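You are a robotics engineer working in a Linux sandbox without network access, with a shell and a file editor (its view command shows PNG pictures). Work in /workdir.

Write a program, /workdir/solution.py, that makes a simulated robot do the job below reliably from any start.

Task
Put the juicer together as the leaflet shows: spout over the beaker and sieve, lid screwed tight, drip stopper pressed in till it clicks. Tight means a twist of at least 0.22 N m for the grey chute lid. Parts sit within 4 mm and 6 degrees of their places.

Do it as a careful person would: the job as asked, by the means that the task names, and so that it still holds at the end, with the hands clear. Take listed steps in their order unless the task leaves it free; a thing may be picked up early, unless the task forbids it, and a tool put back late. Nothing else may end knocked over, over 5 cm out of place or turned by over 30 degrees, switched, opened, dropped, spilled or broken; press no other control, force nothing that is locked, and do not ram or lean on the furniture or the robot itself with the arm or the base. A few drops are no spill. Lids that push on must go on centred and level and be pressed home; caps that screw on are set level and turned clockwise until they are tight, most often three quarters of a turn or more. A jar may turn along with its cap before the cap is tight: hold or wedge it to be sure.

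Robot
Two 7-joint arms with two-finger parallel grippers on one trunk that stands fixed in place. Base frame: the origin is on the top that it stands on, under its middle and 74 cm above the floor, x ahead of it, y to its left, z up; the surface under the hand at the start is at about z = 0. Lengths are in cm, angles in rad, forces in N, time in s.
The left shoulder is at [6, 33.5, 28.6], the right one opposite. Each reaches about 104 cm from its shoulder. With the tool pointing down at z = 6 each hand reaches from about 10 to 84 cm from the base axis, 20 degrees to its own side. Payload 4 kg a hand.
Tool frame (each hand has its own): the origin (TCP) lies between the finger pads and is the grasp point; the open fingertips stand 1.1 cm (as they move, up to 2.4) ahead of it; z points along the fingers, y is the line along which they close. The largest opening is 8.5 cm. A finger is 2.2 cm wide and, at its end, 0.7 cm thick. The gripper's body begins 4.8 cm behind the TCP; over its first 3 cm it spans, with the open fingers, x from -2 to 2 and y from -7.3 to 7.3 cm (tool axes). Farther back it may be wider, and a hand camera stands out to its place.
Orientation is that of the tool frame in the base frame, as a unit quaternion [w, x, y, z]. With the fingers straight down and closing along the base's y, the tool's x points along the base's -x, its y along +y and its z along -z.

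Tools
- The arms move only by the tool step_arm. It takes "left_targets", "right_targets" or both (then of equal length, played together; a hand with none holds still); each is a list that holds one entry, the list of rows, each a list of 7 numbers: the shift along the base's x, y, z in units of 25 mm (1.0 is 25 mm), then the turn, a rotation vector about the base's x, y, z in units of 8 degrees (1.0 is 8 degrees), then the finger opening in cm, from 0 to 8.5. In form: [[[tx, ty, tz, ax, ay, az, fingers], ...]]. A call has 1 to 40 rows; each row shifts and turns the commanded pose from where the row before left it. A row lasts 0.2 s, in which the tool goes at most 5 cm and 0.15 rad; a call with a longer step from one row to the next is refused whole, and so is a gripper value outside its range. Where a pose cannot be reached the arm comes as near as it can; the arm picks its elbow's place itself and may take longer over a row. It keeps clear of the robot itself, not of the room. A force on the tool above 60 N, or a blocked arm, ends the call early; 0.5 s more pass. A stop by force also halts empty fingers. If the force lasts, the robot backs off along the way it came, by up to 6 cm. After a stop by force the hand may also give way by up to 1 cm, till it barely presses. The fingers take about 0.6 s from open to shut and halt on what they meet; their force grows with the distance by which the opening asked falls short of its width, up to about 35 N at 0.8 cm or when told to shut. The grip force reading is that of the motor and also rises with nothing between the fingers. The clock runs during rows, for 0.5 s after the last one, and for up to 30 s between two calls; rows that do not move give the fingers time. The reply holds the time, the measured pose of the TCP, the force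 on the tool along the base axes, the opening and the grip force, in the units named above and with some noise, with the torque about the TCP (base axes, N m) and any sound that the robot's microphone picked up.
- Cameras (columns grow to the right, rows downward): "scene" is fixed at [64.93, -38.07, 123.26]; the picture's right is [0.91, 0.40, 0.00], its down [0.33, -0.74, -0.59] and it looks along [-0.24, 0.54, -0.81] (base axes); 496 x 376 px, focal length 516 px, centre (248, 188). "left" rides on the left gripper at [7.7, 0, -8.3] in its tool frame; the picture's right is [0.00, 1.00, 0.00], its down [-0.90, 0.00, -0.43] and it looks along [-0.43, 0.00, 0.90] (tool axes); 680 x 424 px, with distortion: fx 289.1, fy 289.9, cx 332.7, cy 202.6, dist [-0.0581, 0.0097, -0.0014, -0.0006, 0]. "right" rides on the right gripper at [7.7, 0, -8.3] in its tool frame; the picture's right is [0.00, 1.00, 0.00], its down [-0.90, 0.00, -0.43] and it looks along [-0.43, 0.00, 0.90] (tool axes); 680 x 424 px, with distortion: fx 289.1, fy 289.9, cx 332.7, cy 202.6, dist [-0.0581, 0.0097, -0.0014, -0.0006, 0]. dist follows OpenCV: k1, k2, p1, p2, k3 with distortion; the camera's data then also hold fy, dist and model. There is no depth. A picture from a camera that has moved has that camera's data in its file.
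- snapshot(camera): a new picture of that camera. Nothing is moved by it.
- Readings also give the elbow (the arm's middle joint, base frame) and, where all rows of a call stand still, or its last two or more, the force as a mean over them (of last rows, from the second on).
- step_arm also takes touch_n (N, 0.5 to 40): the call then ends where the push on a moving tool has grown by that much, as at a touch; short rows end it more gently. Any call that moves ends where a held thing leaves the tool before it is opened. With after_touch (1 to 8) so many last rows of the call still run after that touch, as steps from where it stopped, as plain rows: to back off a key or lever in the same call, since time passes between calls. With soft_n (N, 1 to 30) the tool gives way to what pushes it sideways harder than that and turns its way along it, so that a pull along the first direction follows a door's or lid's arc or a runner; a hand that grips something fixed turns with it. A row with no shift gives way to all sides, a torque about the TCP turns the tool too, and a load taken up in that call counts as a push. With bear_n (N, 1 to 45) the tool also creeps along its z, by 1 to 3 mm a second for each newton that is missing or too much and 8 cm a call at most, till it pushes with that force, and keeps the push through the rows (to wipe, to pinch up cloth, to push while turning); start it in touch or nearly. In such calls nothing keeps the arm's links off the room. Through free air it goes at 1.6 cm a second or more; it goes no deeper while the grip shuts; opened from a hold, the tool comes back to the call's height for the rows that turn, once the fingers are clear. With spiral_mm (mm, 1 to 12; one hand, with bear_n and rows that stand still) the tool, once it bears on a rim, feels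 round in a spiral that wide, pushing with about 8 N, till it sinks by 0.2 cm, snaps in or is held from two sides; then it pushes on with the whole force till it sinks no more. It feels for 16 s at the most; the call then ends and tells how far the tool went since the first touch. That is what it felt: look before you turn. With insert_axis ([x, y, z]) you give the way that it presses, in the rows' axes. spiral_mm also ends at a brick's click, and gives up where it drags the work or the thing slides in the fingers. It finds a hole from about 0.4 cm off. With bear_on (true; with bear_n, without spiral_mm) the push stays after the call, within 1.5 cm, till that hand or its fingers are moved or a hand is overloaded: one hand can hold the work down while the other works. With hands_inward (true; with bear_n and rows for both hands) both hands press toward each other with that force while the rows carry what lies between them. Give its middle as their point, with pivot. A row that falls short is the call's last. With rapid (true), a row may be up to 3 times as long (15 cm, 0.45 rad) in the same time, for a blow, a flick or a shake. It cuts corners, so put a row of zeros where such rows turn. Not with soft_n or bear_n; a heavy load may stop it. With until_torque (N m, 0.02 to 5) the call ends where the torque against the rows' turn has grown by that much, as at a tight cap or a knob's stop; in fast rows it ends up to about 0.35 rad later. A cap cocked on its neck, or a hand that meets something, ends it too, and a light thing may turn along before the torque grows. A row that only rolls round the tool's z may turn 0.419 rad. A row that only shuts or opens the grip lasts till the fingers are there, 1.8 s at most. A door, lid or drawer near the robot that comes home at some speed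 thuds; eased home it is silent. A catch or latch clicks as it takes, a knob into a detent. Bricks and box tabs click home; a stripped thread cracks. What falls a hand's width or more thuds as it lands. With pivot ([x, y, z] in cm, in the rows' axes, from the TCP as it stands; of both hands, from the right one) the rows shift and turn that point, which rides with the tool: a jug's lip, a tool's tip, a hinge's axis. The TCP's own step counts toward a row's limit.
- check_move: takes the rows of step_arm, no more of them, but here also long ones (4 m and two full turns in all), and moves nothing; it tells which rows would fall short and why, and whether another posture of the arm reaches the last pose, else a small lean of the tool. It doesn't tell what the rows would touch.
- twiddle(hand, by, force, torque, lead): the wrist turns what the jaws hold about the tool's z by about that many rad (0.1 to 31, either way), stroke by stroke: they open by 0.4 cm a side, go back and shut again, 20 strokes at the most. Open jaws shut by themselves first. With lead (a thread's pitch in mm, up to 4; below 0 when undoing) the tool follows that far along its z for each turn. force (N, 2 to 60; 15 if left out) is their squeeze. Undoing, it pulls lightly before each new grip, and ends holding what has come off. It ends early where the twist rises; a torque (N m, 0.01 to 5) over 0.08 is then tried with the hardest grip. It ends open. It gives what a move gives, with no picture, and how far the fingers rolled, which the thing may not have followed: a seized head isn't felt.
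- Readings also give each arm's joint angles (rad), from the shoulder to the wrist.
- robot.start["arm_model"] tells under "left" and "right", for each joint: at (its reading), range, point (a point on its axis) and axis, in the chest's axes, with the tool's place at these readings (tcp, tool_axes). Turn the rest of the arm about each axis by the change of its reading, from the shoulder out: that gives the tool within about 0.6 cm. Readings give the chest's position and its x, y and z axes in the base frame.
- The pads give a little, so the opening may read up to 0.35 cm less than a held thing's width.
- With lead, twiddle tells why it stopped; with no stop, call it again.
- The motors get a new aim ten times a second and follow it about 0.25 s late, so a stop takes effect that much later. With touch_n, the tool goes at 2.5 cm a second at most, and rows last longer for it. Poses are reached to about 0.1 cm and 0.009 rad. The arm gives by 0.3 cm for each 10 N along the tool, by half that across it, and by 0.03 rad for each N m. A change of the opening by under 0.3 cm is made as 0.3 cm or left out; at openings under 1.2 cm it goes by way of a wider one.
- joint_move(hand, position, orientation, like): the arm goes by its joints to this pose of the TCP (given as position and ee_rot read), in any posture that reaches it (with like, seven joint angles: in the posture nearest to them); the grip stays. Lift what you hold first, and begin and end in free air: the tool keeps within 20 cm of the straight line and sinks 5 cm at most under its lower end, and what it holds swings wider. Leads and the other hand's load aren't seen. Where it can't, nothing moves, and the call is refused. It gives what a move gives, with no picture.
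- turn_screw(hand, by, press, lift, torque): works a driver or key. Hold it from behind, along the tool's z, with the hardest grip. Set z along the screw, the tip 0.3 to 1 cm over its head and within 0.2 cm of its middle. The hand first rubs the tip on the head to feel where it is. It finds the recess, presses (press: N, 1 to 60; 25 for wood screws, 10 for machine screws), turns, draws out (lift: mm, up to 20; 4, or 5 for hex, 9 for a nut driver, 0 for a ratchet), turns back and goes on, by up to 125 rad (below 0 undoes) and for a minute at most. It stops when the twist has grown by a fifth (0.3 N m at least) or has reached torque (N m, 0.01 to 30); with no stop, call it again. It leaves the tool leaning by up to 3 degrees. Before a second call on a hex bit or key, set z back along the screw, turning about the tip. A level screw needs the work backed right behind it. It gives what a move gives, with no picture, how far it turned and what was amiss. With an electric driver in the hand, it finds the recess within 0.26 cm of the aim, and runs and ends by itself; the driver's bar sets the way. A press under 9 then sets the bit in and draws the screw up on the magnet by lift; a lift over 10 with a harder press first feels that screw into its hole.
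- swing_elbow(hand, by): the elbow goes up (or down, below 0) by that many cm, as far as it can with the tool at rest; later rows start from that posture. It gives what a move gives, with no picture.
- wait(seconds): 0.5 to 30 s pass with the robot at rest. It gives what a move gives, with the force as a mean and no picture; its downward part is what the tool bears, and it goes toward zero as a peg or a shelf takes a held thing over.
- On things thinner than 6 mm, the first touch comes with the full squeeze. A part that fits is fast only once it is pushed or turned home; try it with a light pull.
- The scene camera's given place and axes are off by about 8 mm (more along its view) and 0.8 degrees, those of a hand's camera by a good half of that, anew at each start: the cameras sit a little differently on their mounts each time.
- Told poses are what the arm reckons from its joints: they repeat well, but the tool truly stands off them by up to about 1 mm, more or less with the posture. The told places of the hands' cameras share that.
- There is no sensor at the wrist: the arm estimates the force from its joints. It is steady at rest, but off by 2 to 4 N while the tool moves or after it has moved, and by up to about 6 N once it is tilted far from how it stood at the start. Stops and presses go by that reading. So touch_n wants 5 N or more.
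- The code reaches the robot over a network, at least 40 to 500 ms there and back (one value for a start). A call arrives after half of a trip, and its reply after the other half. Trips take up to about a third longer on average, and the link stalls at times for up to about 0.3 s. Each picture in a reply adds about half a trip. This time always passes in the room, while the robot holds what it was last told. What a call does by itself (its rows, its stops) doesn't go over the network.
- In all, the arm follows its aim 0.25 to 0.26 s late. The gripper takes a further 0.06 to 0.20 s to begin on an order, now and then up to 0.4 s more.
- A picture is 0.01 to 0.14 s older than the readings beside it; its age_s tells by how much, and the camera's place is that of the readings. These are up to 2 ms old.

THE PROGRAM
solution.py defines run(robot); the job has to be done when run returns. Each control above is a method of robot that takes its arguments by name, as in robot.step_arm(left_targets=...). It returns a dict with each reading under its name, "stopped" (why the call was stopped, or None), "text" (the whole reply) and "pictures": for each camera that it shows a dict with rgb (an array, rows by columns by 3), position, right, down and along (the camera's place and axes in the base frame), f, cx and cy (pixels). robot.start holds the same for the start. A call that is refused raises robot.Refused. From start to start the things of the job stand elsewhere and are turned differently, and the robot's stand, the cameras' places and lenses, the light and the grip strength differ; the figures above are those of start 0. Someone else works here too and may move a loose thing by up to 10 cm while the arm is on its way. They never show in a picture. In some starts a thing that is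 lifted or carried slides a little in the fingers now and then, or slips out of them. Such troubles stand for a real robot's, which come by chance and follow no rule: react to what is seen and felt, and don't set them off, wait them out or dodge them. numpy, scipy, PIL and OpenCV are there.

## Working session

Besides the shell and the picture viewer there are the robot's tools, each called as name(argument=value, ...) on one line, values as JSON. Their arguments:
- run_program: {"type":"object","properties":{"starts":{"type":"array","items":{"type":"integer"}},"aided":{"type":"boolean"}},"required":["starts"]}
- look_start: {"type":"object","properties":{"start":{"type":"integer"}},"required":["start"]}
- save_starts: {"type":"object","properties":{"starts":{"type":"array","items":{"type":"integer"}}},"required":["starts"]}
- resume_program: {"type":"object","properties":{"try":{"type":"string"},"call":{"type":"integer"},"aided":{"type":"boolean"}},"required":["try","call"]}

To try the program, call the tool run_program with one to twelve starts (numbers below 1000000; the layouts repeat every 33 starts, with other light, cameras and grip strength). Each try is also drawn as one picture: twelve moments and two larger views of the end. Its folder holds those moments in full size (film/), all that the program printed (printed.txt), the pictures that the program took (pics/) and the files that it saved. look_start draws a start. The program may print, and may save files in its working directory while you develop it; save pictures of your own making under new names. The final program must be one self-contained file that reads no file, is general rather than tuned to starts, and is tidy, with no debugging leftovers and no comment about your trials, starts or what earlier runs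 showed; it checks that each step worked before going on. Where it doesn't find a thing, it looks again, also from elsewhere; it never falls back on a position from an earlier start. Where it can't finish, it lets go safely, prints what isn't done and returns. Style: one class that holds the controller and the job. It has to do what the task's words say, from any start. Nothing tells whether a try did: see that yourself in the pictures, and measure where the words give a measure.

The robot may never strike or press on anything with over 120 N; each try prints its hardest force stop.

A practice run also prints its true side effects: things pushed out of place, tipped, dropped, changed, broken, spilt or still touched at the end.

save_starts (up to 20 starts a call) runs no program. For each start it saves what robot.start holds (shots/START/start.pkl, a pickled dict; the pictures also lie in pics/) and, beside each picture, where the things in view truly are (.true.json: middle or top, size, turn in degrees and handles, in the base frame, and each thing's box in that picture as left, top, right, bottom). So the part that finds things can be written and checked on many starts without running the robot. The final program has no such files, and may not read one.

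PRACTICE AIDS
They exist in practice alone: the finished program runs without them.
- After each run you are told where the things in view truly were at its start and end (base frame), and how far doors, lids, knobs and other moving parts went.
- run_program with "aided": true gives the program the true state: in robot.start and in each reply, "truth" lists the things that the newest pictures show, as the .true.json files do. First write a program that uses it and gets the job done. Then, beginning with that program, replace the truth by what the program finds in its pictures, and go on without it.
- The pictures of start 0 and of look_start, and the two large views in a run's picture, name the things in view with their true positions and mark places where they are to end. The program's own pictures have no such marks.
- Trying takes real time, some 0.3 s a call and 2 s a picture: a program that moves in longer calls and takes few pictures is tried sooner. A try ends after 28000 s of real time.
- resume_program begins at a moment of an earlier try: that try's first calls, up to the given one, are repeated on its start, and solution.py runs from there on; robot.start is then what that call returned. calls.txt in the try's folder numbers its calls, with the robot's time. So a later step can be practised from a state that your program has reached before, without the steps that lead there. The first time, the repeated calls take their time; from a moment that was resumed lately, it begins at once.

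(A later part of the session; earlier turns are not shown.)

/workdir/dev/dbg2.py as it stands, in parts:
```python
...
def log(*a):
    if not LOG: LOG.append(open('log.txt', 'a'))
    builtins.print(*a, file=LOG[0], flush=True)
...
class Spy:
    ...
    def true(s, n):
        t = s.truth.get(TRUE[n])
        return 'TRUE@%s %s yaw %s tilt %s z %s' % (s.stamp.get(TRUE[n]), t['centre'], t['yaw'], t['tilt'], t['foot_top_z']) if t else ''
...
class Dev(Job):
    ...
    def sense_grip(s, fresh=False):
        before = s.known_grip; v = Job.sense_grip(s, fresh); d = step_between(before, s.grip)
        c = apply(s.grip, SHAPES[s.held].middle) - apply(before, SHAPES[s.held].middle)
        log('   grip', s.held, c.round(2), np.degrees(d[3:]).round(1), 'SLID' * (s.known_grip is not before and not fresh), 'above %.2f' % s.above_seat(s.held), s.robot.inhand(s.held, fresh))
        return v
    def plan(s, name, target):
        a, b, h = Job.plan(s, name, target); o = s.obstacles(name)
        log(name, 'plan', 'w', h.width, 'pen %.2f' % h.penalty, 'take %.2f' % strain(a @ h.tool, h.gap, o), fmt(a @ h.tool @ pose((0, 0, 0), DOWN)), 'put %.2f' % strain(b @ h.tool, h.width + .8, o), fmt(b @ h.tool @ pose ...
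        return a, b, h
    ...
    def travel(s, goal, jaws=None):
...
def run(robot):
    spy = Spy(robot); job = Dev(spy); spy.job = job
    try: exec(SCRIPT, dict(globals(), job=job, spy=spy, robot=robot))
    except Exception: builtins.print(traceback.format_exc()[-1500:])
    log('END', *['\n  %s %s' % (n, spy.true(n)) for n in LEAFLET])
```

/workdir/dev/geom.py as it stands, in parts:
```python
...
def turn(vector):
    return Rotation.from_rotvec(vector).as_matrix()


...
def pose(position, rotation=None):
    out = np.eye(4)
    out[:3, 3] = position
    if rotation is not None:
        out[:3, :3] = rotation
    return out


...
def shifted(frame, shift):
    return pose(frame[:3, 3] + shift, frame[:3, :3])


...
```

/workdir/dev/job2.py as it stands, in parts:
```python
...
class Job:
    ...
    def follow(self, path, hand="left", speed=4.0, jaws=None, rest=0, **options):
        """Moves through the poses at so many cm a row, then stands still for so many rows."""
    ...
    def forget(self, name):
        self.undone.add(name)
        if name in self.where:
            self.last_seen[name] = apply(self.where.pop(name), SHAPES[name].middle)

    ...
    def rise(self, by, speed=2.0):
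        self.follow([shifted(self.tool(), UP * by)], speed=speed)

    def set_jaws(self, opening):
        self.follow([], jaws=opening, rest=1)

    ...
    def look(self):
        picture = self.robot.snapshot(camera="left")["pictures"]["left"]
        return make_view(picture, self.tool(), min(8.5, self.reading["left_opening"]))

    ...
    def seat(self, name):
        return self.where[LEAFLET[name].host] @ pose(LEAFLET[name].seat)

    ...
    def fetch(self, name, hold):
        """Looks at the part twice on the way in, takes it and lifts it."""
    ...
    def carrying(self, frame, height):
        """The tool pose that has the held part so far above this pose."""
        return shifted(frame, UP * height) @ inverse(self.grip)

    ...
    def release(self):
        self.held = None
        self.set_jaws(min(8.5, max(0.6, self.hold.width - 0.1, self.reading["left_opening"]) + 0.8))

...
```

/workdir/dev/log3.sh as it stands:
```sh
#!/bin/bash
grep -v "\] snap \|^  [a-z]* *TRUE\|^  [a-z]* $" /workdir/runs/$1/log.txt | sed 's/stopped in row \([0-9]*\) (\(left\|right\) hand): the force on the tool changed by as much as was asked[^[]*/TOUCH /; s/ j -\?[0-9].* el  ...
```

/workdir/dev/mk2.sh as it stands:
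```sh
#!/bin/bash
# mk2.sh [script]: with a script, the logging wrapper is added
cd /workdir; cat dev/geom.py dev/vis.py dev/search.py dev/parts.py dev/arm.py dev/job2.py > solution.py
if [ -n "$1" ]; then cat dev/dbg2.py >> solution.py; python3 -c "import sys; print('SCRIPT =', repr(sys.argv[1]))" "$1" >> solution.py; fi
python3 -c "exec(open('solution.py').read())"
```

```bash
cd /workdir; cat >> dev/dbg2.py <<'E'
def seal_case(job, spy, offset, height, tilt=(0, 0, 0)):
    job.where['seal'], end, hold = job.plan('seal', job.seat('seal'))
    job.fetch('seal', hold); job.travel(job.carrying(end, 4.4)); job.sense_grip()
    if offset is None:
        job.follow([job.carrying(end, 1.9)], speed=0.4); job.set_jaws(0); job.sense_grip()
        job.follow([job.carrying(end, 0)], speed=0.3, touch_n=7); job.follow([], rest=5, bear_n=35); job.sense_grip()
    else:
        job.follow([job.carrying(shifted(end, np.r_[offset, 0]) @ pose((0, 0, 0), turn(tilt)), 4.4), job.carrying(shifted(end, np.r_[offset, 0]) @ pose((0, 0, 0), turn(tilt)), height)], speed=0.4)
    job.release(); job.rise(7); job.look(); log('LET GO', spy.true('seal'), spy.true('bowl'))
    job.forget('seal'); job.undone = {'seal'}; job.run(); log('FINAL', spy.true('seal'), spy.true('bowl'))
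E
dev/mk2.sh "
restore(job,'026_start131/v131.pkl')
job.jaws['left']=job.reading['left_opening']
Dev.args=None; next_case(); seal_case(job,spy,*Dev.args)
"
cat > /tmp/cases.txt <<'E'
Dev.args=(None,0)
Dev.args=((0.45,0),2.9)
Dev.args=((0,0.45),2.9)
Dev.args=((-0.3,-0.3),2.9,(0.2,0,0))
Dev.args=((0.2,-0.1),3.0,(0,0.25,0))
E
```

```text
(no output)
```

resume_program(try="026_start131", call=131, aided=true)

```text
start 131: the program ran to its end; ended at 349 s after 34 calls; force stops 0; side effects: none; picture: runs/030_start131/film.png
truly, at the start (base frame, cm): orange beaker middle [41.0, 17.5, 5.1], turned 90.0 degrees; black pulp cup middle [41.7, 51.7, 5.1], turned 90.0 degrees; white sieve middle [41.0, 26.5, 2.4], turned 90.0 degrees; grey juicing bowl middle [20.0, 6.6, 3.9], turned 90.0 degrees; red seal middle [41.0, 33.5, 1.6], turned 90.0 degrees; green wiper ring middle [33.0, 70.5, 3.9], turned 90.0 degrees; strainer basket middle [32.5, 0.5, 4.4], turned 90.0 degrees; brown auger middle [32.5, 10.5, 3.8], turned 90.0 degrees; cream hopper middle [33.9, 58.3, 3.0], turned 90.0 degrees; black pusher middle [21.5, 69.5, 5.3], turned 90.0 degrees; yellow pulp gate middle [41.0, 45.3, 2.7], turned 90.0 degrees; grey chute lid middle [20.7, 57.8, 4.9], turned 90.0 degrees; orange drip stopper middle [41.0, 39.5, 2.4], turned 90.0 degrees; juicer base middle [23.5, 35.0, 8.2], turned 90.0 degrees; juicer board middle [29.5, 35.0, 1.1], turned 90.0 degrees
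truly, at the end (base frame, cm): orange beaker middle [23.6, 25.1, 5.7], turned 45.0 degrees; black pulp cup middle [23.4, 44.9, 5.7], turned 105.0 degrees; white sieve middle [23.7, 25.2, 9.6], turned -15.0 degrees; grey juicing bowl middle [23.6, 35.1, 13.9], turned 90.0 degrees; red seal middle [23.6, 35.0, 12.8], turned 60.0 degrees; green wiper ring middle [33.0, 70.5, 3.9], turned 90.0 degrees; strainer basket middle [32.5, 0.5, 4.4], turned 90.0 degrees; brown auger middle [32.5, 10.5, 3.8], turned 90.0 degrees; cream hopper middle [33.9, 58.3, 3.0], turned 90.0 degrees; black pusher middle [21.5, 69.5, 5.3], turned 90.0 degrees; yellow pulp gate middle [23.6, 43.2, 14.3], turned 90.0 degrees; grey chute lid middle [20.7, 57.8, 4.9], turned 90.0 degrees; orange drip stopper middle [23.7, 26.4, 14.6], turned -4.0 degrees; juicer base middle [23.6, 35.0, 8.2], turned 90.0 degrees; juicer board middle [29.5, 35.0, 1.1], turned 90.0 degrees; juicer leaflet middle [-2.0, 63.5, 13.3], turned 82.0 degrees
CASE Dev.args=(None,0)
The juicer is put together.
```

resume_program(try="026_start131", call=131, aided=true)

```text
start 131: the program ran to its end; ended at 301 s after 11 calls; force stops 0; side effects: juicer seal is still touched; picture: runs/031_start131/film.png
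truly, at the start (base frame, cm): orange beaker middle [41.0, 17.5, 5.1], turned 90.0 degrees; black pulp cup middle [41.7, 51.7, 5.1], turned 90.0 degrees; white sieve middle [41.0, 26.5, 2.4], turned 90.0 degrees; grey juicing bowl middle [20.0, 6.6, 3.9], turned 90.0 degrees; red seal middle [41.0, 33.5, 1.6], turned 90.0 degrees; green wiper ring middle [33.0, 70.5, 3.9], turned 90.0 degrees; strainer basket middle [32.5, 0.5, 4.4], turned 90.0 degrees; brown auger middle [32.5, 10.5, 3.8], turned 90.0 degrees; cream hopper middle [33.9, 58.3, 3.0], turned 90.0 degrees; black pusher middle [21.5, 69.5, 5.3], turned 90.0 degrees; yellow pulp gate middle [41.0, 45.3, 2.7], turned 90.0 degrees; grey chute lid middle [20.7, 57.8, 4.9], turned 90.0 degrees; orange drip stopper middle [41.0, 39.5, 2.4], turned 90.0 degrees; juicer base middle [23.5, 35.0, 8.2], turned 90.0 degrees; juicer board middle [29.5, 35.0, 1.1], turned 90.0 degrees
truly, at the end (base frame, cm): orange beaker middle [23.6, 25.1, 5.7], turned 45.0 degrees; black pulp cup middle [23.4, 44.9, 5.7], turned 105.0 degrees; white sieve middle [23.6, 25.2, 9.6], turned -15.0 degrees; grey juicing bowl middle [23.6, 35.1, 13.9], turned 91.0 degrees; red seal middle [24.3, 35.0, 15.7], turned 60.0 degrees; green wiper ring middle [33.0, 70.5, 3.9], turned 90.0 degrees; strainer basket middle [32.5, 0.5, 4.4], turned 90.0 degrees; brown auger middle [32.5, 10.5, 3.8], turned 90.0 degrees; cream hopper middle [33.9, 58.3, 3.0], turned 90.0 degrees; black pusher middle [21.5, 69.5, 5.3], turned 90.0 degrees; yellow pulp gate middle [23.4, 43.2, 14.3], turned 91.0 degrees; grey chute lid middle [20.7, 57.8, 4.9], turned 90.0 degrees; orange drip stopper middle [23.7, 26.4, 14.6], turned -4.0 degrees; juicer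 base middle [23.5, 35.0, 8.2], turned 90.0 degrees; juicer board middle [29.5, 35.0, 1.1], turned 90.0 degrees; juicer leaflet middle [-2.0, 63.5, 13.3], turned 82.0 degrees
CASE Dev.args=((0.45,0),2.9)
Traceback (most recent call last):
  File "solution.py", line 1282, in run
    try: exec(SCRIPT, dict(globals(), job=job, spy=spy, robot=robot))
         ~~~~^^^^^^^^^^^^^^^^^^^^^^^^^^^^^^^^^^^^^^^^^^^^^^^^^^^^^^^^
  File "<string>", line 4, in <module>
  File "solution.py", line 1292, in seal_case
    job.follow([job.carrying(shifted(end, np.r_[offset, 0]) @ pose((0, 0, 0), turn(tilt)), 4.4), job.carrying(shifted(end, np.r_[offset, 0]) @ pose((0, 0, 0), turn(tilt)), height)], speed=0.4)
    ~~~~~~~~~~^^^^^^^^^^^^^^^^^^^^^^^^^^^^^^^^^^^^^^^^^^^^^^^^^^^^^^^^^^^^^^^^^^^^^^^^^^^^^^^^^^^^^^^^^^^^^^^^^^^^^^^^^^^^^^^^^^^^^^^^^^^^^^^^^^^^^^^^^^^^^^^^^^^^^^^^^^^^^^^^^^^^^^^^^^^^^^^^^^
  File "solution.py", line 669, in follow
    raise Setback("it slipped out of the fingers")
<run_path>.Setback: it slipped out of the fingers
```

resume_program(try="026_start131", call=131, aided=true)

```text
start 131: the program ran to its end; ended at 339 s after 29 calls; force stops 0; side effects: none; picture: runs/032_start131/film.png
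truly, at the start (base frame, cm): orange beaker middle [41.0, 17.5, 5.1], turned 90.0 degrees; black pulp cup middle [41.7, 51.7, 5.1], turned 90.0 degrees; white sieve middle [41.0, 26.5, 2.4], turned 90.0 degrees; grey juicing bowl middle [20.0, 6.6, 3.9], turned 90.0 degrees; red seal middle [41.0, 33.5, 1.6], turned 90.0 degrees; green wiper ring middle [33.0, 70.5, 3.9], turned 90.0 degrees; strainer basket middle [32.5, 0.5, 4.4], turned 90.0 degrees; brown auger middle [32.5, 10.5, 3.8], turned 90.0 degrees; cream hopper middle [33.9, 58.3, 3.0], turned 90.0 degrees; black pusher middle [21.5, 69.5, 5.3], turned 90.0 degrees; yellow pulp gate middle [41.0, 45.3, 2.7], turned 90.0 degrees; grey chute lid middle [20.7, 57.8, 4.9], turned 90.0 degrees; orange drip stopper middle [41.0, 39.5, 2.4], turned 90.0 degrees; juicer base middle [23.5, 35.0, 8.2], turned 90.0 degrees; juicer board middle [29.5, 35.0, 1.1], turned 90.0 degrees
truly, at the end (base frame, cm): orange beaker middle [23.6, 25.1, 5.7], turned 45.0 degrees; black pulp cup middle [23.4, 44.9, 5.7], turned 105.0 degrees; white sieve middle [23.6, 25.2, 9.6], turned -15.0 degrees; grey juicing bowl middle [23.6, 35.1, 13.9], turned 90.0 degrees; red seal middle [23.7, 35.4, 13.4], turned 61.0 degrees; green wiper ring middle [33.0, 70.5, 3.9], turned 90.0 degrees; strainer basket middle [32.5, 0.5, 4.4], turned 90.0 degrees; brown auger middle [32.5, 10.5, 3.8], turned 90.0 degrees; cream hopper middle [33.9, 58.3, 3.0], turned 90.0 degrees; black pusher middle [21.5, 69.5, 5.3], turned 90.0 degrees; yellow pulp gate middle [23.5, 43.2, 14.3], turned 91.0 degrees; grey chute lid middle [20.7, 57.8, 4.9], turned 90.0 degrees; orange drip stopper middle [23.6, 26.4, 14.6], turned -4.0 degrees; juicer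 base middle [23.5, 35.0, 8.2], turned 90.0 degrees; juicer board middle [29.5, 35.0, 1.1], turned 90.0 degrees; juicer leaflet middle [-2.0, 63.5, 13.3], turned 82.0 degrees
CASE Dev.args=((0,0.45),2.9)
The juicer is put together.
```

resume_program(try="026_start131", call=131, aided=true)

```text
start 131: the program ran to its end; ended at 558 s after 121 calls; force stops 0; side effects: none; picture: runs/033_start131/film.png
truly, at the start (base frame, cm): orange beaker middle [41.0, 17.5, 5.1], turned 90.0 degrees; black pulp cup middle [41.7, 51.7, 5.1], turned 90.0 degrees; white sieve middle [41.0, 26.5, 2.4], turned 90.0 degrees; grey juicing bowl middle [20.0, 6.6, 3.9], turned 90.0 degrees; red seal middle [41.0, 33.5, 1.6], turned 90.0 degrees; green wiper ring middle [33.0, 70.5, 3.9], turned 90.0 degrees; strainer basket middle [32.5, 0.5, 4.4], turned 90.0 degrees; brown auger middle [32.5, 10.5, 3.8], turned 90.0 degrees; cream hopper middle [33.9, 58.3, 3.0], turned 90.0 degrees; black pusher middle [21.5, 69.5, 5.3], turned 90.0 degrees; yellow pulp gate middle [41.0, 45.3, 2.7], turned 90.0 degrees; grey chute lid middle [20.7, 57.8, 4.9], turned 90.0 degrees; orange drip stopper middle [41.0, 39.5, 2.4], turned 90.0 degrees; juicer base middle [23.5, 35.0, 8.2], turned 90.0 degrees; juicer board middle [29.5, 35.0, 1.1], turned 90.0 degrees
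truly, at the end (base frame, cm): orange beaker middle [23.6, 25.1, 5.7], turned 45.0 degrees; black pulp cup middle [23.4, 44.9, 5.7], turned 105.0 degrees; white sieve middle [23.7, 25.1, 9.6], turned -15.0 degrees; grey juicing bowl middle [23.6, 35.1, 13.9], turned 90.0 degrees; red seal middle [23.5, 34.6, 13.3], turned 58.0 degrees; green wiper ring middle [33.0, 70.5, 3.9], turned 90.0 degrees; strainer basket middle [32.5, 0.5, 4.4], turned 90.0 degrees; brown auger middle [32.5, 10.5, 3.8], turned 90.0 degrees; cream hopper middle [33.9, 58.3, 3.0], turned 90.0 degrees; black pusher middle [21.5, 69.5, 5.3], turned 90.0 degrees; yellow pulp gate middle [23.5, 43.2, 14.3], turned 90.0 degrees; grey chute lid middle [20.7, 57.8, 4.9], turned 90.0 degrees; orange drip stopper middle [23.6, 26.4, 14.6], turned -5.0 degrees; juicer base middle [23.6, 35.0, 8.2], turned 90.0 degrees; juicer board middle [29.5, 35.0, 1.1], turned 90.0 degrees
CASE Dev.args=((-0.3,-0.3),2.9,(0.2,0,0))
seal: it does not sit right
seal: it does not sit right
seal: it does not sit right
seal: it does not sit right
seal: it does not sit right
seal: it does not sit right
seal: it does not sit right
Not done: seal
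```

```bash
cd /workdir; for r in $(ls runs | tail -4); do echo "== $r"; dev/log3.sh $r 200 | awk '/CASE/{print} /LET GO/{f=1} f' | grep -v "^   fit"; done;  dev/log3.sh $(ls runs | tail -4 | head -1) 200 | sed -n 12,26p
```

```text
== 030_start131
CASE Dev.args=(None,0)
LET GO TRUE@19 [23.6, 35.0, 12.8] yaw 60.0 tilt 0 z [12.1, 13.4] TRUE@19 [23.6, 35.1, 13.9] yaw 91.0 tilt 0 z [10.9, 16.9]
  [20] 315s l  [25.76, 30.29, 30.84] yaw 114.7 tilt 0.1 F [0.2, -1.3, 1.4] g 8.53 0.1  
  [22] 320s l  [28.26, 37.17, 30.8] yaw -155.0 tilt 0.2 F [1.6, -1.5, 1.4] g 8.53 0.1  
  [24] 324s l  [21.44, 39.65, 30.93] yaw -65.2 tilt 0.0 F [1.6, -0.1, 1.5] g 8.53 0.1  
   guesses seal 2s 0.01 [25.6 30.8  1.5] t179 | 0.01 [25.7 30.9  1.7] t0 | 0.01 [22.7 40.9  1.4] t0 | 0.01 [22.7 41.   1.4] t178 TRUE@25 [23.6, 35.0, 12.8] yaw 60.0 tilt 0 z [12.1, 13.4]
   guesses seal 1s 0.84 [23.6 34.9 12.7] t1 | 0.67 [23.6 34.9 12.8] t23 TRUE@25 [23.6, 35.0, 12.8] yaw 60.0 tilt 0 z [12.1, 13.4]
seal plan w 3.6 pen 0.00 take 20.91 [23.66 35.03 14.66] tilt 4 yaw -150 put 30.32 [23.67 34.97 14.66] tilt 4 yaw 165
   RESULT seal True [0. 0. 0.] tilt 0 yaw -150 TRUE@25 [23.6, 35.0, 12.8] yaw 60.0 tilt 0 z [12.1, 13.4]
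  [26] 334s l  [23.76, 35.0, 21.73] yaw 165.4 tilt 3.9 F [0.0, -2.2, 1.5] g 2.31 0.1  
  [27] 338s l {'touch_n': 6} [23.72, 34.89, 15.86] yaw 165.5 tilt 3.9 F [-0.3, -0.9, 1.8] g 2.31 0.1  TOUCH 
  [28] 340s l {'bear_n': 15} [23.73, 34.89, 15.84] yaw 165.6 tilt 3.8 F [-3.4, -0.5, 16.6] g 2.35 0.8  
  [29] 342s l {'bear_n': 45} [23.79, 34.83, 15.78] yaw 165.4 tilt 3.2 F [-8.0, -1.8, 45.5] g 2.48 6.5  
  [30] 344s l  [23.65, 34.93, 17.49] yaw 165.4 tilt 3.8 F [0.1, -1.3, 0.5] g 2.29 0.1  stopped in row 2 (left hand): the held thing left the tool
  [31] 345s l  [23.77, 34.78, 22.84] yaw 165.4 tilt 3.2 F [-0.2, -1.7, 0.2] g 2.29 0.0  
   RESULT seal True [-0.   -0.   -0.13] tilt 1 yaw -150 TRUE@32 [23.6, 35.0, 12.8] yaw 60.0 tilt 0 z [12.1, 13.4]
>>> seal: in place
  [33] 347s l  [23.78, 34.78, 22.8] yaw 165.3 tilt 3.3 F [-0.3, -1.7, 0.3] g 3.09 0.1  
  [34] 349s l  [23.82, 34.86, 30.79] yaw 165.3 tilt 3.2 F [-0.3, -1.3, 0.9] g 3.09 0.1  
>>> The juicer is put together.
FINAL TRUE@34 [23.6, 35.0, 12.8] yaw 60.0 tilt 0 z [12.1, 13.4] TRUE@34 [23.6, 35.1, 13.9] yaw 90.0 tilt 0 z [10.9, 16.9]
END 
== 031_start131
CASE Dev.args=((0.45,0),2.9)
== 032_start131
CASE Dev.args=((0,0.45),2.9)
LET GO TRUE@14 [23.7, 35.4, 13.5] yaw 60.0 tilt 18 z [12.2, 14.7] TRUE@14 [23.6, 35.1, 13.9] yaw 91.0 tilt 0 z [10.9, 16.9]
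  [15] 306s l  [25.82, 30.27, 30.88] yaw 115.1 tilt 0.1 F [-0.2, -1.8, 0.8] g 8.53 0.1  
  [17] 311s l  [28.29, 37.24, 30.87] yaw -155.3 tilt 0.1 F [-0.5, -2.7, 2.6] g 8.53 0.0  
  [19] 315s l  [21.36, 39.7, 30.89] yaw -65.3 tilt 0.1 F [0.6, -1.5, 0.1] g 8.53 0.0  
   guesses seal 2s 0.02 [25.9 29.2  1.6] t0 | 0.01 [21.9 41.1  2.9] t89 | 0.01 [21.9 41.2  1.6] t0 | 0.01 [22.1 41.4  1.4] t180 TRUE@20 [23.7, 35.4, 13.5] yaw 60.0 tilt 18 z [12.2, 14.7]
   guesses seal 1s 0.75 [23.8 35.3 13.4] t21 | 0.75 [23.8 35.3 13.4] t16 TRUE@20 [23.7, 35.4, 13.5] yaw 60.0 tilt 18 z [12.2, 14.7]
seal plan w 3.6 pen 0.00 take 20.91 [23.66 35.03 14.66] tilt 4 yaw -150 put 30.32 [23.67 34.97 14.66] tilt 4 yaw 165
   RESULT seal True [0. 0. 0.] tilt 0 yaw -150 TRUE@20 [23.7, 35.4, 13.5] yaw 60.0 tilt 18 z [12.2, 14.7]
  [21] 325s l  [23.69, 34.97, 21.73] yaw 165.3 tilt 4.0 F [1.0, -1.8, 1.5] g 2.31 0.1  
  [22] 329s l {'touch_n': 6} [23.87, 34.89, 16.37] yaw 165.4 tilt 3.9 F [0.8, -1.4, 1.4] g 2.31 0.1  TOUCH 
  [23] 331s l {'bear_n': 15} [23.85, 34.96, 15.94] yaw 165.4 tilt 3.9 F [-1.2, -4.8, 10.9] g 2.6 16.6  
  [24] 333s l {'bear_n': 45} [23.87, 34.93, 15.89] yaw 165.3 tilt 3.7 F [-6.4, -5.0, 44.5] g 2.6 15.9  
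  [25] 334s l  [23.72, 35.0, 17.65] yaw 165.3 tilt 3.6 F [0.8, -1.2, 0.9] g 2.25 0.1  stopped in row 2 (left hand): the held thing left the tool
  [26] 336s l  [23.84, 34.96, 22.96] yaw 165.3 tilt 3.7 F [-0.8, -1.2, 0.7] g 2.25 0.1  
   RESULT seal True [ 0.33  0.27 -0.28] tilt 1 yaw -150 TRUE@27 [23.7, 35.4, 13.4] yaw 61.0 tilt 22 z [12.0, 14.7]
>>> seal: in place
  [28] 338s l  [23.83, 34.96, 22.91] yaw 165.3 tilt 3.8 F [-0.8, -1.3, 0.6] g 3.04 0.2  
  [29] 339s l  [23.84, 34.9, 30.9] yaw 165.3 tilt 3.7 F [0.1, -2.0, 1.4] g 3.04 0.0  
>>> The juicer is put together.
FINAL TRUE@29 [23.7, 35.4, 13.4] yaw 61.0 tilt 22 z [12.0, 14.7] TRUE@29 [23.6, 35.1, 13.9] yaw 90.0 tilt 0 z [10.9, 16.9]
END 
== 033_start131
CASE Dev.args=((-0.3,-0.3),2.9,(0.2,0,0))
LET GO TRUE@14 [23.5, 34.6, 13.4] yaw 59.0 tilt 23 z [11.9, 14.8] TRUE@14 [23.6, 35.1, 13.9] yaw 91.0 tilt 0 z [10.9, 16.9]
  [15] 307s l  [25.8, 30.24, 30.8] yaw 114.9 tilt 0.0 F [-0.6, -0.3, -0.1] g 8.48 0.0  
  [17] 311s l  [28.28, 37.16, 30.93] yaw -155.0 tilt 0.4 F [1.4, -1.9, 1.2] g 8.48 0.1  
  [19] 315s l  [21.43, 39.69, 30.88] yaw -65.1 tilt 0.2 F [1.3, -1.0, 0.8] g 8.48 0.0  
   guesses seal 2s 0.04 [26.9 28.7  1.9] t90 | 0.03 [26.8 28.8  1.5] t0 | 0.03 [24.7 29.4  2.6] t90 | 0.02 [25.9 28.8  1. ] t178 TRUE@20 [23.5, 34.6, 13.4] yaw 59.0 tilt 23 z [11.9, 14.8]
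   guesses seal 1s 0.83 [23.6 34.6 13.3] t24 | 0.61 [23.6 34.6 13.2] t13 TRUE@20 [23.5, 34.6, 13.4] yaw 59.0 tilt 23 z [11.9, 14.8]
seal plan w 3.6 pen 0.00 take 20.91 [23.66 35.03 14.66] tilt 4 yaw -150 put 30.32 [23.67 34.97 14.66] tilt 4 yaw 165
   RESULT seal True [0. 0. 0.] tilt 0 yaw -150 TRUE@20 [23.5, 34.6, 13.4] yaw 59.0 tilt 23 z [11.9, 14.8]
  [21] 325s l  [23.77, 34.92, 21.72] yaw 165.1 tilt 4.1 F [0.7, -2.5, 1.0] g 2.29 0.1  
  [22] 329s l {'touch_n': 6} [23.9, 35.0, 16.11] yaw 165.1 tilt 3.8 F [2.4, 0.4, 2.3] g 2.31 1.2  TOUCH 
  [23] 331s l {'bear_n': 15} [23.89, 34.99, 16.05] yaw 165.1 tilt 3.8 F [1.0, -0.7, 14.6] g 2.31 2.4  
  [24] 333s l {'bear_n': 45} [23.91, 34.97, 15.97] yaw 165.2 tilt 3.9 F [-4.1, 0.7, 46.2] g 2.52 11.6  
  [25] 334s l  [23.6, 34.95, 17.78] yaw 165.3 tilt 3.9 F [0.5, -1.9, 0.0] g 2.25 0.1  stopped in row 2 (left hand): the held thing left the tool
  [26] 335s l  [23.92, 34.95, 22.94] yaw 165.3 tilt 3.9 F [0.4, -1.3, 0.9] g 2.25 0.1  
   RESULT seal False [ 0.03 -0.5   0.42] tilt 1 yaw -150 TRUE@27 [23.5, 34.6, 13.3] yaw 58.0 tilt 21 z [11.9, 14.8]
>>> seal: it does not sit right
  [28] 337s l  [23.93, 34.95, 22.94] yaw 165.3 tilt 4.0 F [0.3, -1.0, 0.4] g 3.04 0.2  
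  [29] 339s l  [23.89, 35.0, 31.0] yaw 165.3 tilt 3.9 F [-0.4, -1.3, 1.5] g 3.04 0.0  
  [30] 342s l  [25.79, 30.25, 30.79] yaw 114.7 tilt 0.1 F [-0.3, -0.5, 0.7] g 8.53 0.1  
  [32] 347s l  [28.33, 37.2, 30.97] yaw -154.9 tilt 0.2 F [0.3, -1.0, 1.0] g 8.53 0.0  
  [34] 351s l  [21.4, 39.7, 30.8] yaw -65.5 tilt 0.1 F [0.6, -0.7, 0.7] g 8.53 0.0  
   guesses seal 2s 0.03 [26.8 28.6  1.7] t89 | 0.02 [26.7 28.6  1.3] t0 | 0.02 [25.8 28.4  1.3] t91 | 0.02 [26.5 28.4  1.5] t179 TRUE@35 [23.5, 34.6, 13.3] yaw 58.0 tilt 21 z [11.9, 14.8]
   guesses seal 1s 0.81 [23.6 34.5 13.3] t21 | 0.63 [23.6 34.5 13.2] t17 TRUE@35 [23.5, 34.6, 13.3] yaw 58.0 tilt 21 z [11.9, 14.8]
seal plan w 3.6 pen 0.00 take 20.91 [23.66 35.03 14.66] tilt 4 yaw -150 put 30.32 [23.67 34.97 14.66] tilt 4 yaw 165
   RESULT seal True [0. 0. 0.] tilt 0 yaw -150 TRUE@35 [23.5, 34.6, 13.3] yaw 58.0 tilt 21 z [11.9, 14.8]
  [36] 360s l  [23.76, 34.95, 21.8] yaw 165.4 tilt 3.9 F [2.0, -0.6, 1.4] g 2.29 0.0  
  [37] 365s l {'touch_n': 6} [23.84, 35.0, 16.11] yaw 165.5 tilt 3.8 F [1.2, -0.7, 2.0] g 2.31 0.8  TOUCH 
  [38] 366s l {'bear_n': 15} [23.82, 34.98, 16.05] yaw 165.6 tilt 4.0 F [-0.2, 0.7, 14.0] g 2.35 2.9  
  [39] 368s l {'bear_n': 45} [23.81, 34.95, 15.96] yaw 165.6 tilt 4.0 F [-4.6, 0.9, 45.0] g 2.56 13.0  
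  [40] 370s l  [23.62, 34.99, 18.55] yaw 165.6 tilt 3.8 F [-0.1, -2.6, 1.2] g 2.25 0.1  stopped in row 3 (left hand): the held thing left the tool
  [41] 371s l  [23.78, 34.97, 22.99] yaw 165.7 tilt 3.8 F [0.4, -2.2, 0.8] g 2.25 0.1  
   RESULT seal False [-0.11 -0.24  0.4 ] tilt 19 yaw -150 TRUE@42 [23.5, 34.6, 13.3] yaw 58.0 tilt 21 z [11.9, 14.8]
>>> seal: it does not sit right
  [43] 373s l  [23.8, 34.95, 22.99] yaw 165.7 tilt 3.9 F [0.5, -1.3, 1.6] g 3.04 0.1  
  [44] 375s l  [23.75, 34.88, 30.99] yaw 165.7 tilt 3.8 F [1.8, -1.8, 0.7] g 3.04 0.1  
  [45] 378s l  [25.84, 30.38, 30.77] yaw 114.7 tilt 0.4 F [-0.5, -2.2, 1.7] g 8.53 0.0  
  [47] 382s l  [28.22, 37.13, 30.93] yaw -155.0 tilt 0.3 F [0.4, -2.3, 1.2] g 8.53 0.2  
  [49] 387s l  [21.46, 39.73, 30.88] yaw -65.1 tilt 0.0 F [0.2, -2.2, 2.0] g 8.53 0.0  
   guesses seal 2s 0.03 [26.9 28.7  2. ] t89 | 0.03 [25.9 28.4  1.3] t0 | 0.03 [26.9 28.7  1.9] t91 | 0.02 [26.6 28.4  1.2] t180 TRUE@50 [23.5, 34.6, 13.3] yaw 58.0 tilt 21 z [11.9, 14.8]
   guesses seal 1s 0.82 [23.6 34.5 13.3] t21 | 0.63 [23.5 34.5 13.2] t16 TRUE@50 [23.5, 34.6, 13.3] yaw 58.0 tilt 21 z [11.9, 14.8]
seal plan w 3.6 pen 0.00 take 20.91 [23.66 35.03 14.66] tilt 4 yaw -150 put 30.32 [23.67 34.97 14.66] tilt 4 yaw 165
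   RESULT seal True [0. 0. 0.] tilt 0 yaw -150 TRUE@50 [23.5, 34.6, 13.3] yaw 58.0 tilt 21 z [11.9, 14.8]
  [51] 396s l  [23.73, 34.91, 21.71] yaw 164.8 tilt 4.2 F [-0.2, -1.4, 0.6] g 2.31 0.0  
  [52] 400s l {'touch_n': 6} [23.76, 35.02, 16.11] yaw 165.5 tilt 3.9 F [0.2, -1.9, 3.2] g 2.31 0.0  TOUCH 
  [53] 402s l {'bear_n': 15} [23.77, 35.01, 16.04] yaw 165.5 tilt 3.9 F [-1.0, -0.3, 16.4] g 2.39 2.6  
  [54] 405s l {'bear_n': 45} [23.77, 35.02, 15.98] yaw 165.6 tilt 4.1 F [-5.3, 1.1, 45.9] g 2.48 11.3  
  [55] 406s l  [23.58, 34.9, 18.13] yaw 165.6 tilt 3.7 F [0.1, -2.0, 0.5] g 2.21 0.2  stopped in row 3 (left hand): the held thing left the tool
  [56] 407s l  [23.75, 35.02, 23.02] yaw 165.6 tilt 3.8 F [0.8, -1.6, 1.5] g 2.21 0.0  
   RESULT seal False [-0.07 -0.53  0.7 ] tilt 15 yaw -150 TRUE@57 [23.5, 34.6, 13.3] yaw 58.0 tilt 21 z [11.9, 14.8]
>>> seal: it does not sit right
  [58] 409s l  [23.76, 35.01, 23.0] yaw 165.6 tilt 3.9 F [0.6, -2.0, 1.9] g 3.0 0.0  
  [59] 411s l  [23.76, 35.07, 31.02] yaw 165.6 tilt 3.9 F [-0.6, -2.9, 0.0] g 3.0 0.0  
  [60] 414s l  [25.73, 30.24, 30.82] yaw 114.9 tilt 0.2 F [1.9, -1.7, 1.8] g 8.53 0.1  
  [62] 419s l  [28.36, 37.18, 30.88] yaw -155.3 tilt 0.1 F [1.4, -3.0, 0.9] g 8.53 0.1  
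  [64] 423s l  [21.35, 39.67, 30.85] yaw -65.0 tilt 0.1 F [0.6, -2.4, 0.3] g 8.53 0.0  
   guesses seal 2s 0.03 [26.7 28.5  1.4] t0 | 0.03 [26.8 28.7  2.2] t89 | 0.01 [19.7 30.9  1.5] t0 | 0.01 [25.9 28.6  1.1] t179 TRUE@65 [23.5, 34.6, 13.3] yaw 58.0 tilt 21 z [11.9, 14.8]
   guesses seal 1s 0.82 [23.6 34.5 13.3] t22 | 0.63 [23.5 34.5 13.2] t16 TRUE@65 [23.5, 34.6, 13.3] yaw 58.0 tilt 21 z [11.9, 14.8]
seal plan w 3.6 pen 0.00 take 20.91 [23.66 35.03 14.66] tilt 4 yaw -150 put 30.32 [23.67 34.97 14.66] tilt 4 yaw 165
   RESULT seal True [0. 0. 0.] tilt 0 yaw -150 TRUE@65 [23.5, 34.6, 13.3] yaw 58.0 tilt 21 z [11.9, 14.8]
  [66] 432s l  [23.74, 34.89, 21.79] yaw 165.2 tilt 4.2 F [0.3, -1.9, 0.6] g 2.29 0.0  
  [67] 437s l {'touch_n': 6} [23.81, 35.08, 16.15] yaw 165.3 tilt 3.8 F [-0.6, -0.8, 1.9] g 2.29 0.3  TOUCH 
  [68] 438s l {'bear_n': 15} [23.79, 35.06, 16.05] yaw 165.3 tilt 4.0 F [-1.2, -1.2, 13.7] g 2.35 1.3  
  [69] 440s l {'bear_n': 45} [23.79, 35.02, 15.98] yaw 165.3 tilt 4.0 F [-5.4, -0.5, 45.1] g 2.52 11.3  
  [70] 441s l  [23.61, 35.11, 17.62] yaw 165.3 tilt 3.7 F [-0.6, -1.5, 1.2] g 2.25 0.2  stopped in row 2 (left hand): the held thing left the tool
  [71] 443s l  [23.83, 35.0, 23.06] yaw 165.2 tilt 3.7 F [0.2, -0.7, -0.6] g 2.25 0.0  
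   RESULT seal False [-0.11 -0.52  0.7 ] tilt 17 yaw -150 TRUE@72 [23.5, 34.6, 13.3] yaw 58.0 tilt 21 z [11.9, 14.8]
>>> seal: it does not sit right
  [73] 445s l  [23.8, 35.02, 23.0] yaw 165.2 tilt 3.9 F [0.1, -1.1, -0.5] g 3.04 0.0  
  [74] 446s l  [23.75, 35.03, 31.03] yaw 165.2 tilt 3.8 F [-0.1, -1.0, 0.1] g 3.04 0.0  
  [75] 450s l  [25.82, 30.22, 30.85] yaw 114.7 tilt 0.3 F [0.8, -1.8, 1.2] g 8.53 0.2  
  [77] 454s l  [28.3, 37.16, 30.8] yaw -154.7 tilt 0.3 F [0.7, -2.3, 0.9] g 8.53 0.0  
  [79] 458s l  [21.39, 39.77, 30.94] yaw -65.1 tilt 0.1 F [0.9, -1.1, 1.6] g 8.53 0.0  
   guesses seal 2s 0.03 [26.9 28.6  1.6] t88 | 0.03 [26.9 28.6  1.4] t0 | 0.02 [26.  28.9  2.4] t89 | 0.02 [26.8 28.6  1.3] t179 TRUE@80 [23.5, 34.6, 13.3] yaw 58.0 tilt 21 z [11.9, 14.8]
   guesses seal 1s 0.82 [23.6 34.5 13.3] t21 | 0.63 [23.5 34.5 13.2] t17 TRUE@80 [23.5, 34.6, 13.3] yaw 58.0 tilt 21 z [11.9, 14.8]
seal plan w 3.6 pen 0.00 take 20.91 [23.66 35.03 14.66] tilt 4 yaw -150 put 30.32 [23.67 34.97 14.66] tilt 4 yaw 165
   RESULT seal True [0. 0. 0.] tilt 0 yaw -150 TRUE@80 [23.5, 34.6, 13.3] yaw 58.0 tilt 21 z [11.9, 14.8]
  [81] 468s l  [23.73, 34.87, 21.72] yaw 165.1 tilt 4.1 F [0.7, -1.2, 1.0] g 2.31 0.1  
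  [82] 472s l {'touch_n': 6} [23.8, 35.04, 16.11] yaw 165.1 tilt 3.9 F [-0.3, -3.1, 0.4] g 2.31 0.1  TOUCH 
  [83] 474s l {'bear_n': 15} [23.81, 35.01, 16.03] yaw 165.1 tilt 4.2 F [-3.6, -2.5, 15.5] g 2.35 2.5  
  [84] 476s l {'bear_n': 45} [23.78, 35.01, 15.96] yaw 165.2 tilt 4.0 F [-4.7, 1.0, 46.3] g 2.52 13.0  
  [85] 477s l  [23.65, 35.02, 18.1] yaw 165.2 tilt 4.1 F [-0.3, -1.7, 1.0] g 2.21 0.0  stopped in row 3 (left hand): the held thing left the tool
  [86] 479s l  [23.75, 35.01, 22.96] yaw 165.2 tilt 4.0 F [-0.2, -0.2, 0.5] g 2.21 0.1  
   RESULT seal False [-0.06 -0.55  0.72] tilt 17 yaw -150 TRUE@87 [23.5, 34.6, 13.3] yaw 58.0 tilt 21 z [11.9, 14.8]
>>> seal: it does not sit right
  [88] 482s l  [23.76, 35.01, 22.97] yaw 165.2 tilt 4.0 F [-0.3, -0.7, 1.0] g 3.0 0.0  
  [89] 484s l  [23.78, 34.97, 30.98] yaw 165.2 tilt 4.0 F [-0.1, -0.7, -0.1] g 3.0 0.0  
  [90] 487s l  [25.76, 30.35, 30.85] yaw 114.7 tilt 0.2 F [0.5, -0.8, 1.2] g 8.53 0.0  
  [92] 491s l  [28.31, 37.15, 30.84] yaw -154.8 tilt 0.3 F [-0.3, -2.2, 0.9] g 8.53 0.0  
  [94] 496s l  [21.4, 39.72, 30.82] yaw -65.3 tilt 0.3 F [0.7, -2.4, 1.2] g 8.53 0.1  
   guesses seal 3s 0.03 [26.9 28.7  1.8] t89 | 0.03 [26.7 28.5  1.3] t0 | 0.02 [25.9 28.7  1.2] t178 | 0.02 [25.  29.   1.9] t90 TRUE@95 [23.5, 34.6, 13.3] yaw 58.0 tilt 21 z [11.9, 14.8]
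   guesses seal 1s 0.81 [23.6 34.5 13.3] t22 | 0.62 [23.6 34.5 13.2] t17 TRUE@95 [23.5, 34.6, 13.3] yaw 58.0 tilt 21 z [11.9, 14.8]
seal plan w 3.6 pen 0.00 take 20.91 [23.66 35.03 14.66] tilt 4 yaw -150 put 30.32 [23.67 34.97 14.66] tilt 4 yaw 165
   RESULT seal True [0. 0. 0.] tilt 0 yaw -150 TRUE@95 [23.5, 34.6, 13.3] yaw 58.0 tilt 21 z [11.9, 14.8]
  [96] 505s l  [23.74, 34.97, 21.79] yaw 165.2 tilt 4.2 F [-0.2, -2.5, 1.7] g 2.29 0.1  
  [97] 509s l {'touch_n': 6} [23.75, 34.99, 16.31] yaw 165.3 tilt 3.8 F [0.8, -0.9, 1.3] g 2.29 0.1  TOUCH 
  [98] 511s l {'bear_n': 15} [23.81, 34.99, 16.07] yaw 165.3 tilt 3.9 F [-0.2, 0.8, 13.8] g 2.31 2.4  
  [99] 513s l {'bear_n': 45} [23.8, 34.99, 15.96] yaw 165.3 tilt 3.9 F [-4.9, -0.8, 44.8] g 2.52 10.1  
  [100] 514s l  [23.6, 34.98, 18.03] yaw 165.4 tilt 3.4 F [-0.6, -1.2, 1.0] g 2.29 0.0  stopped in row 3 (left hand): the held thing left the tool
  [101] 516s l  [23.81, 34.98, 22.97] yaw 165.4 tilt 3.7 F [0.1, -1.4, 0.2] g 2.29 0.0  
   RESULT seal False [-0.05 -0.56  0.73] tilt 16 yaw -150 TRUE@102 [23.5, 34.6, 13.3] yaw 58.0 tilt 21 z [11.9, 14.8]
>>> seal: it does not sit right
  [103] 517s l  [23.79, 34.98, 22.92] yaw 165.4 tilt 3.8 F [0.3, -1.4, 0.3] g 3.09 0.0  
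  [104] 519s l  [23.73, 34.98, 30.99] yaw 165.4 tilt 3.7 F [-0.6, -2.9, 1.7] g 3.09 0.0  
  [105] 522s l  [25.85, 30.31, 30.86] yaw 114.6 tilt 0.1 F [1.1, -2.3, 0.1] g 8.53 0.0  
  [107] 527s l  [28.27, 37.11, 30.8] yaw -155.0 tilt 0.4 F [0.9, -1.6, 0.1] g 8.53 0.1  
  [109] 531s l  [21.41, 39.77, 30.91] yaw -65.0 tilt 0.1 F [0.8, -1.8, 1.2] g 8.53 0.0  
   guesses seal 2s 0.03 [26.8 28.6  2. ] t88 | 0.02 [26.8 28.2  1.1] t0 | 0.02 [26.  29.7  2.6] t88 | 0.02 [26.  28.5  1.8] t178 TRUE@110 [23.5, 34.6, 13.3] yaw 58.0 tilt 21 z [11.9, 14.8]
   guesses seal 1s 0.82 [23.6 34.5 13.3] t21 | 0.63 [23.6 34.5 13.2] t16 TRUE@110 [23.5, 34.6, 13.3] yaw 58.0 tilt 21 z [11.9, 14.8]
seal plan w 3.6 pen 0.00 take 20.91 [23.66 35.03 14.66] tilt 4 yaw -150 put 30.32 [23.67 34.97 14.66] tilt 4 yaw 165
   RESULT seal True [0. 0. 0.] tilt 0 yaw -150 TRUE@110 [23.5, 34.6, 13.3] yaw 58.0 tilt 21 z [11.9, 14.8]
  [111] 541s l  [23.72, 34.96, 21.78] yaw 165.1 tilt 3.9 F [-0.5, -1.2, 2.5] g 2.31 0.1  
  [112] 545s l {'touch_n': 6} [23.83, 35.0, 16.11] yaw 165.2 tilt 3.9 F [1.0, -1.3, 1.7] g 2.31 0.7  TOUCH 
  [113] 547s l {'bear_n': 15} [23.81, 35.01, 16.04] yaw 165.2 tilt 3.8 F [0.7, -1.5, 14.3] g 2.35 2.1  
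  [114] 549s l {'bear_n': 45} [23.8, 34.99, 15.96] yaw 165.2 tilt 3.9 F [-4.3, 0.4, 45.6] g 2.52 12.3  
  [115] 550s l  [23.55, 34.98, 17.54] yaw 165.1 tilt 3.9 F [-1.5, -1.0, -0.1] g 2.25 0.0  stopped in row 2 (left hand): the held thing left the tool
  [116] 551s l  [23.8, 34.97, 23.02] yaw 165.2 tilt 3.7 F [0.7, -0.8, 0.7] g 2.25 0.0  
   RESULT seal False [-0.09 -0.52  0.72] tilt 17 yaw -150 TRUE@117 [23.5, 34.6, 13.3] yaw 58.0 tilt 21 z [11.9, 14.8]
>>> seal: it does not sit right
  [118] 553s l  [23.79, 34.95, 22.97] yaw 165.2 tilt 3.8 F [0.9, -0.7, 0.7] g 3.04 0.1  
  [119] 555s l  [23.79, 34.95, 31.01] yaw 165.1 tilt 3.7 F [0.3, -1.9, 2.1] g 3.04 0.1  
  [120] 556s l  [23.77, 34.99, 30.98] yaw 165.2 tilt 3.8 F [-0.2, -1.4, 2.0] g 3.84 0.1  
  [121] 558s l  [23.74, 34.99, 35.99] yaw 165.1 tilt 3.7 F [-0.1, -1.6, 1.7] g 3.84 0.2  
>>> Not done: seal
FINAL TRUE@121 [23.5, 34.6, 13.3] yaw 58.0 tilt 21 z [11.9, 14.8] TRUE@121 [23.6, 35.1, 13.9] yaw 90.0 tilt 0 z [10.9, 16.9]
END 
   grip seal [-0.05 -0.03 -0.01] [-0.  -0.8  0. ]  above 4.34 true [ 0.05  0.07 -0.02] tilt 0 err [-0.14  0.04 -0.14]
  [11] 301s l  [23.82, 34.99, 16.57] yaw 164.9 tilt 3.2 F [0.8, -1.0, 1.0] g 3.44 8.8  
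  [12] 302s l  [23.89, 35.03, 16.55] yaw 164.9 tilt 3.2 F [1.5, -0.7, 0.5] g 3.49 41.0  
   grip seal [ 0.04 -0.04 -0.07] [ 0.1 -0.5 -0. ]  above 1.93 true [ 0.04 -0.01  0.02] tilt 1 err [-0.05 -0.05 -0.05]
  [14] 305s l {'touch_n': 7} [23.73, 34.95, 15.15] yaw 165.4 tilt 3.2 F [0.1, -2.0, -0.6] g 3.49 40.6  TOUCH 
  [15] 307s l {'bear_n': 35} [23.75, 34.98, 14.62] yaw 165.4 tilt 3.4 F [-3.8, -2.3, 36.7] g 3.49 40.5  
   grip seal [ 0.05 -0.01 -0.04] [-0.  -0.4  0. ]  above -0.03 true [-0.    0.06  0.09] tilt 0 err [ 0.01 -0.03 -0.01]
  [17] 310s l  [23.72, 34.98, 14.63] yaw 165.4 tilt 3.3 F [0.2, -1.7, 2.9] g 4.28 0.1  
  [18] 312s l  [23.65, 34.98, 20.58] yaw 165.3 tilt 3.2 F [0.2, -1.1, 0.8] g 4.28 0.0  
LET GO TRUE@19 [23.6, 35.0, 12.8] yaw 60.0 tilt 0 z [12.1, 13.4] TRUE@19 [23.6, 35.1, 13.9] yaw 91.0 tilt 0 z [10.9, 16.9]
  [20] 315s l  [25.76, 30.29, 30.84] yaw 114.7 tilt 0.1 F [0.2, -1.3, 1.4] g 8.53 0.1  
  [22] 320s l  [28.26, 37.17, 30.8] yaw -155.0 tilt 0.2 F [1.6, -1.5, 1.4] g 8.53 0.1  
  [24] 324s l  [21.44, 39.65, 30.93] yaw -65.2 tilt 0.0 F [1.6, -0.1, 1.5] g 8.53 0.1  
   guesses seal 2s 0.01 [25.6 30.8  1.5] t179 | 0.01 [25.7 30.9  1.7] t0 | 0.01 [22.7 40.9  1.4] t0 | 0.01 [22.7 41.   1.4] t178 TRUE@25 [23.6, 35.0, 12.8] yaw 60.0 tilt 0 z [12.1, 13.4]
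   guesses seal 1s 0.84 [23.6 34.9 12.7] t1 | 0.67 [23.6 34.9 12.8] t23 TRUE@25 [23.6, 35.0, 12.8] yaw 60.0 tilt 0 z [12.1, 13.4]
```

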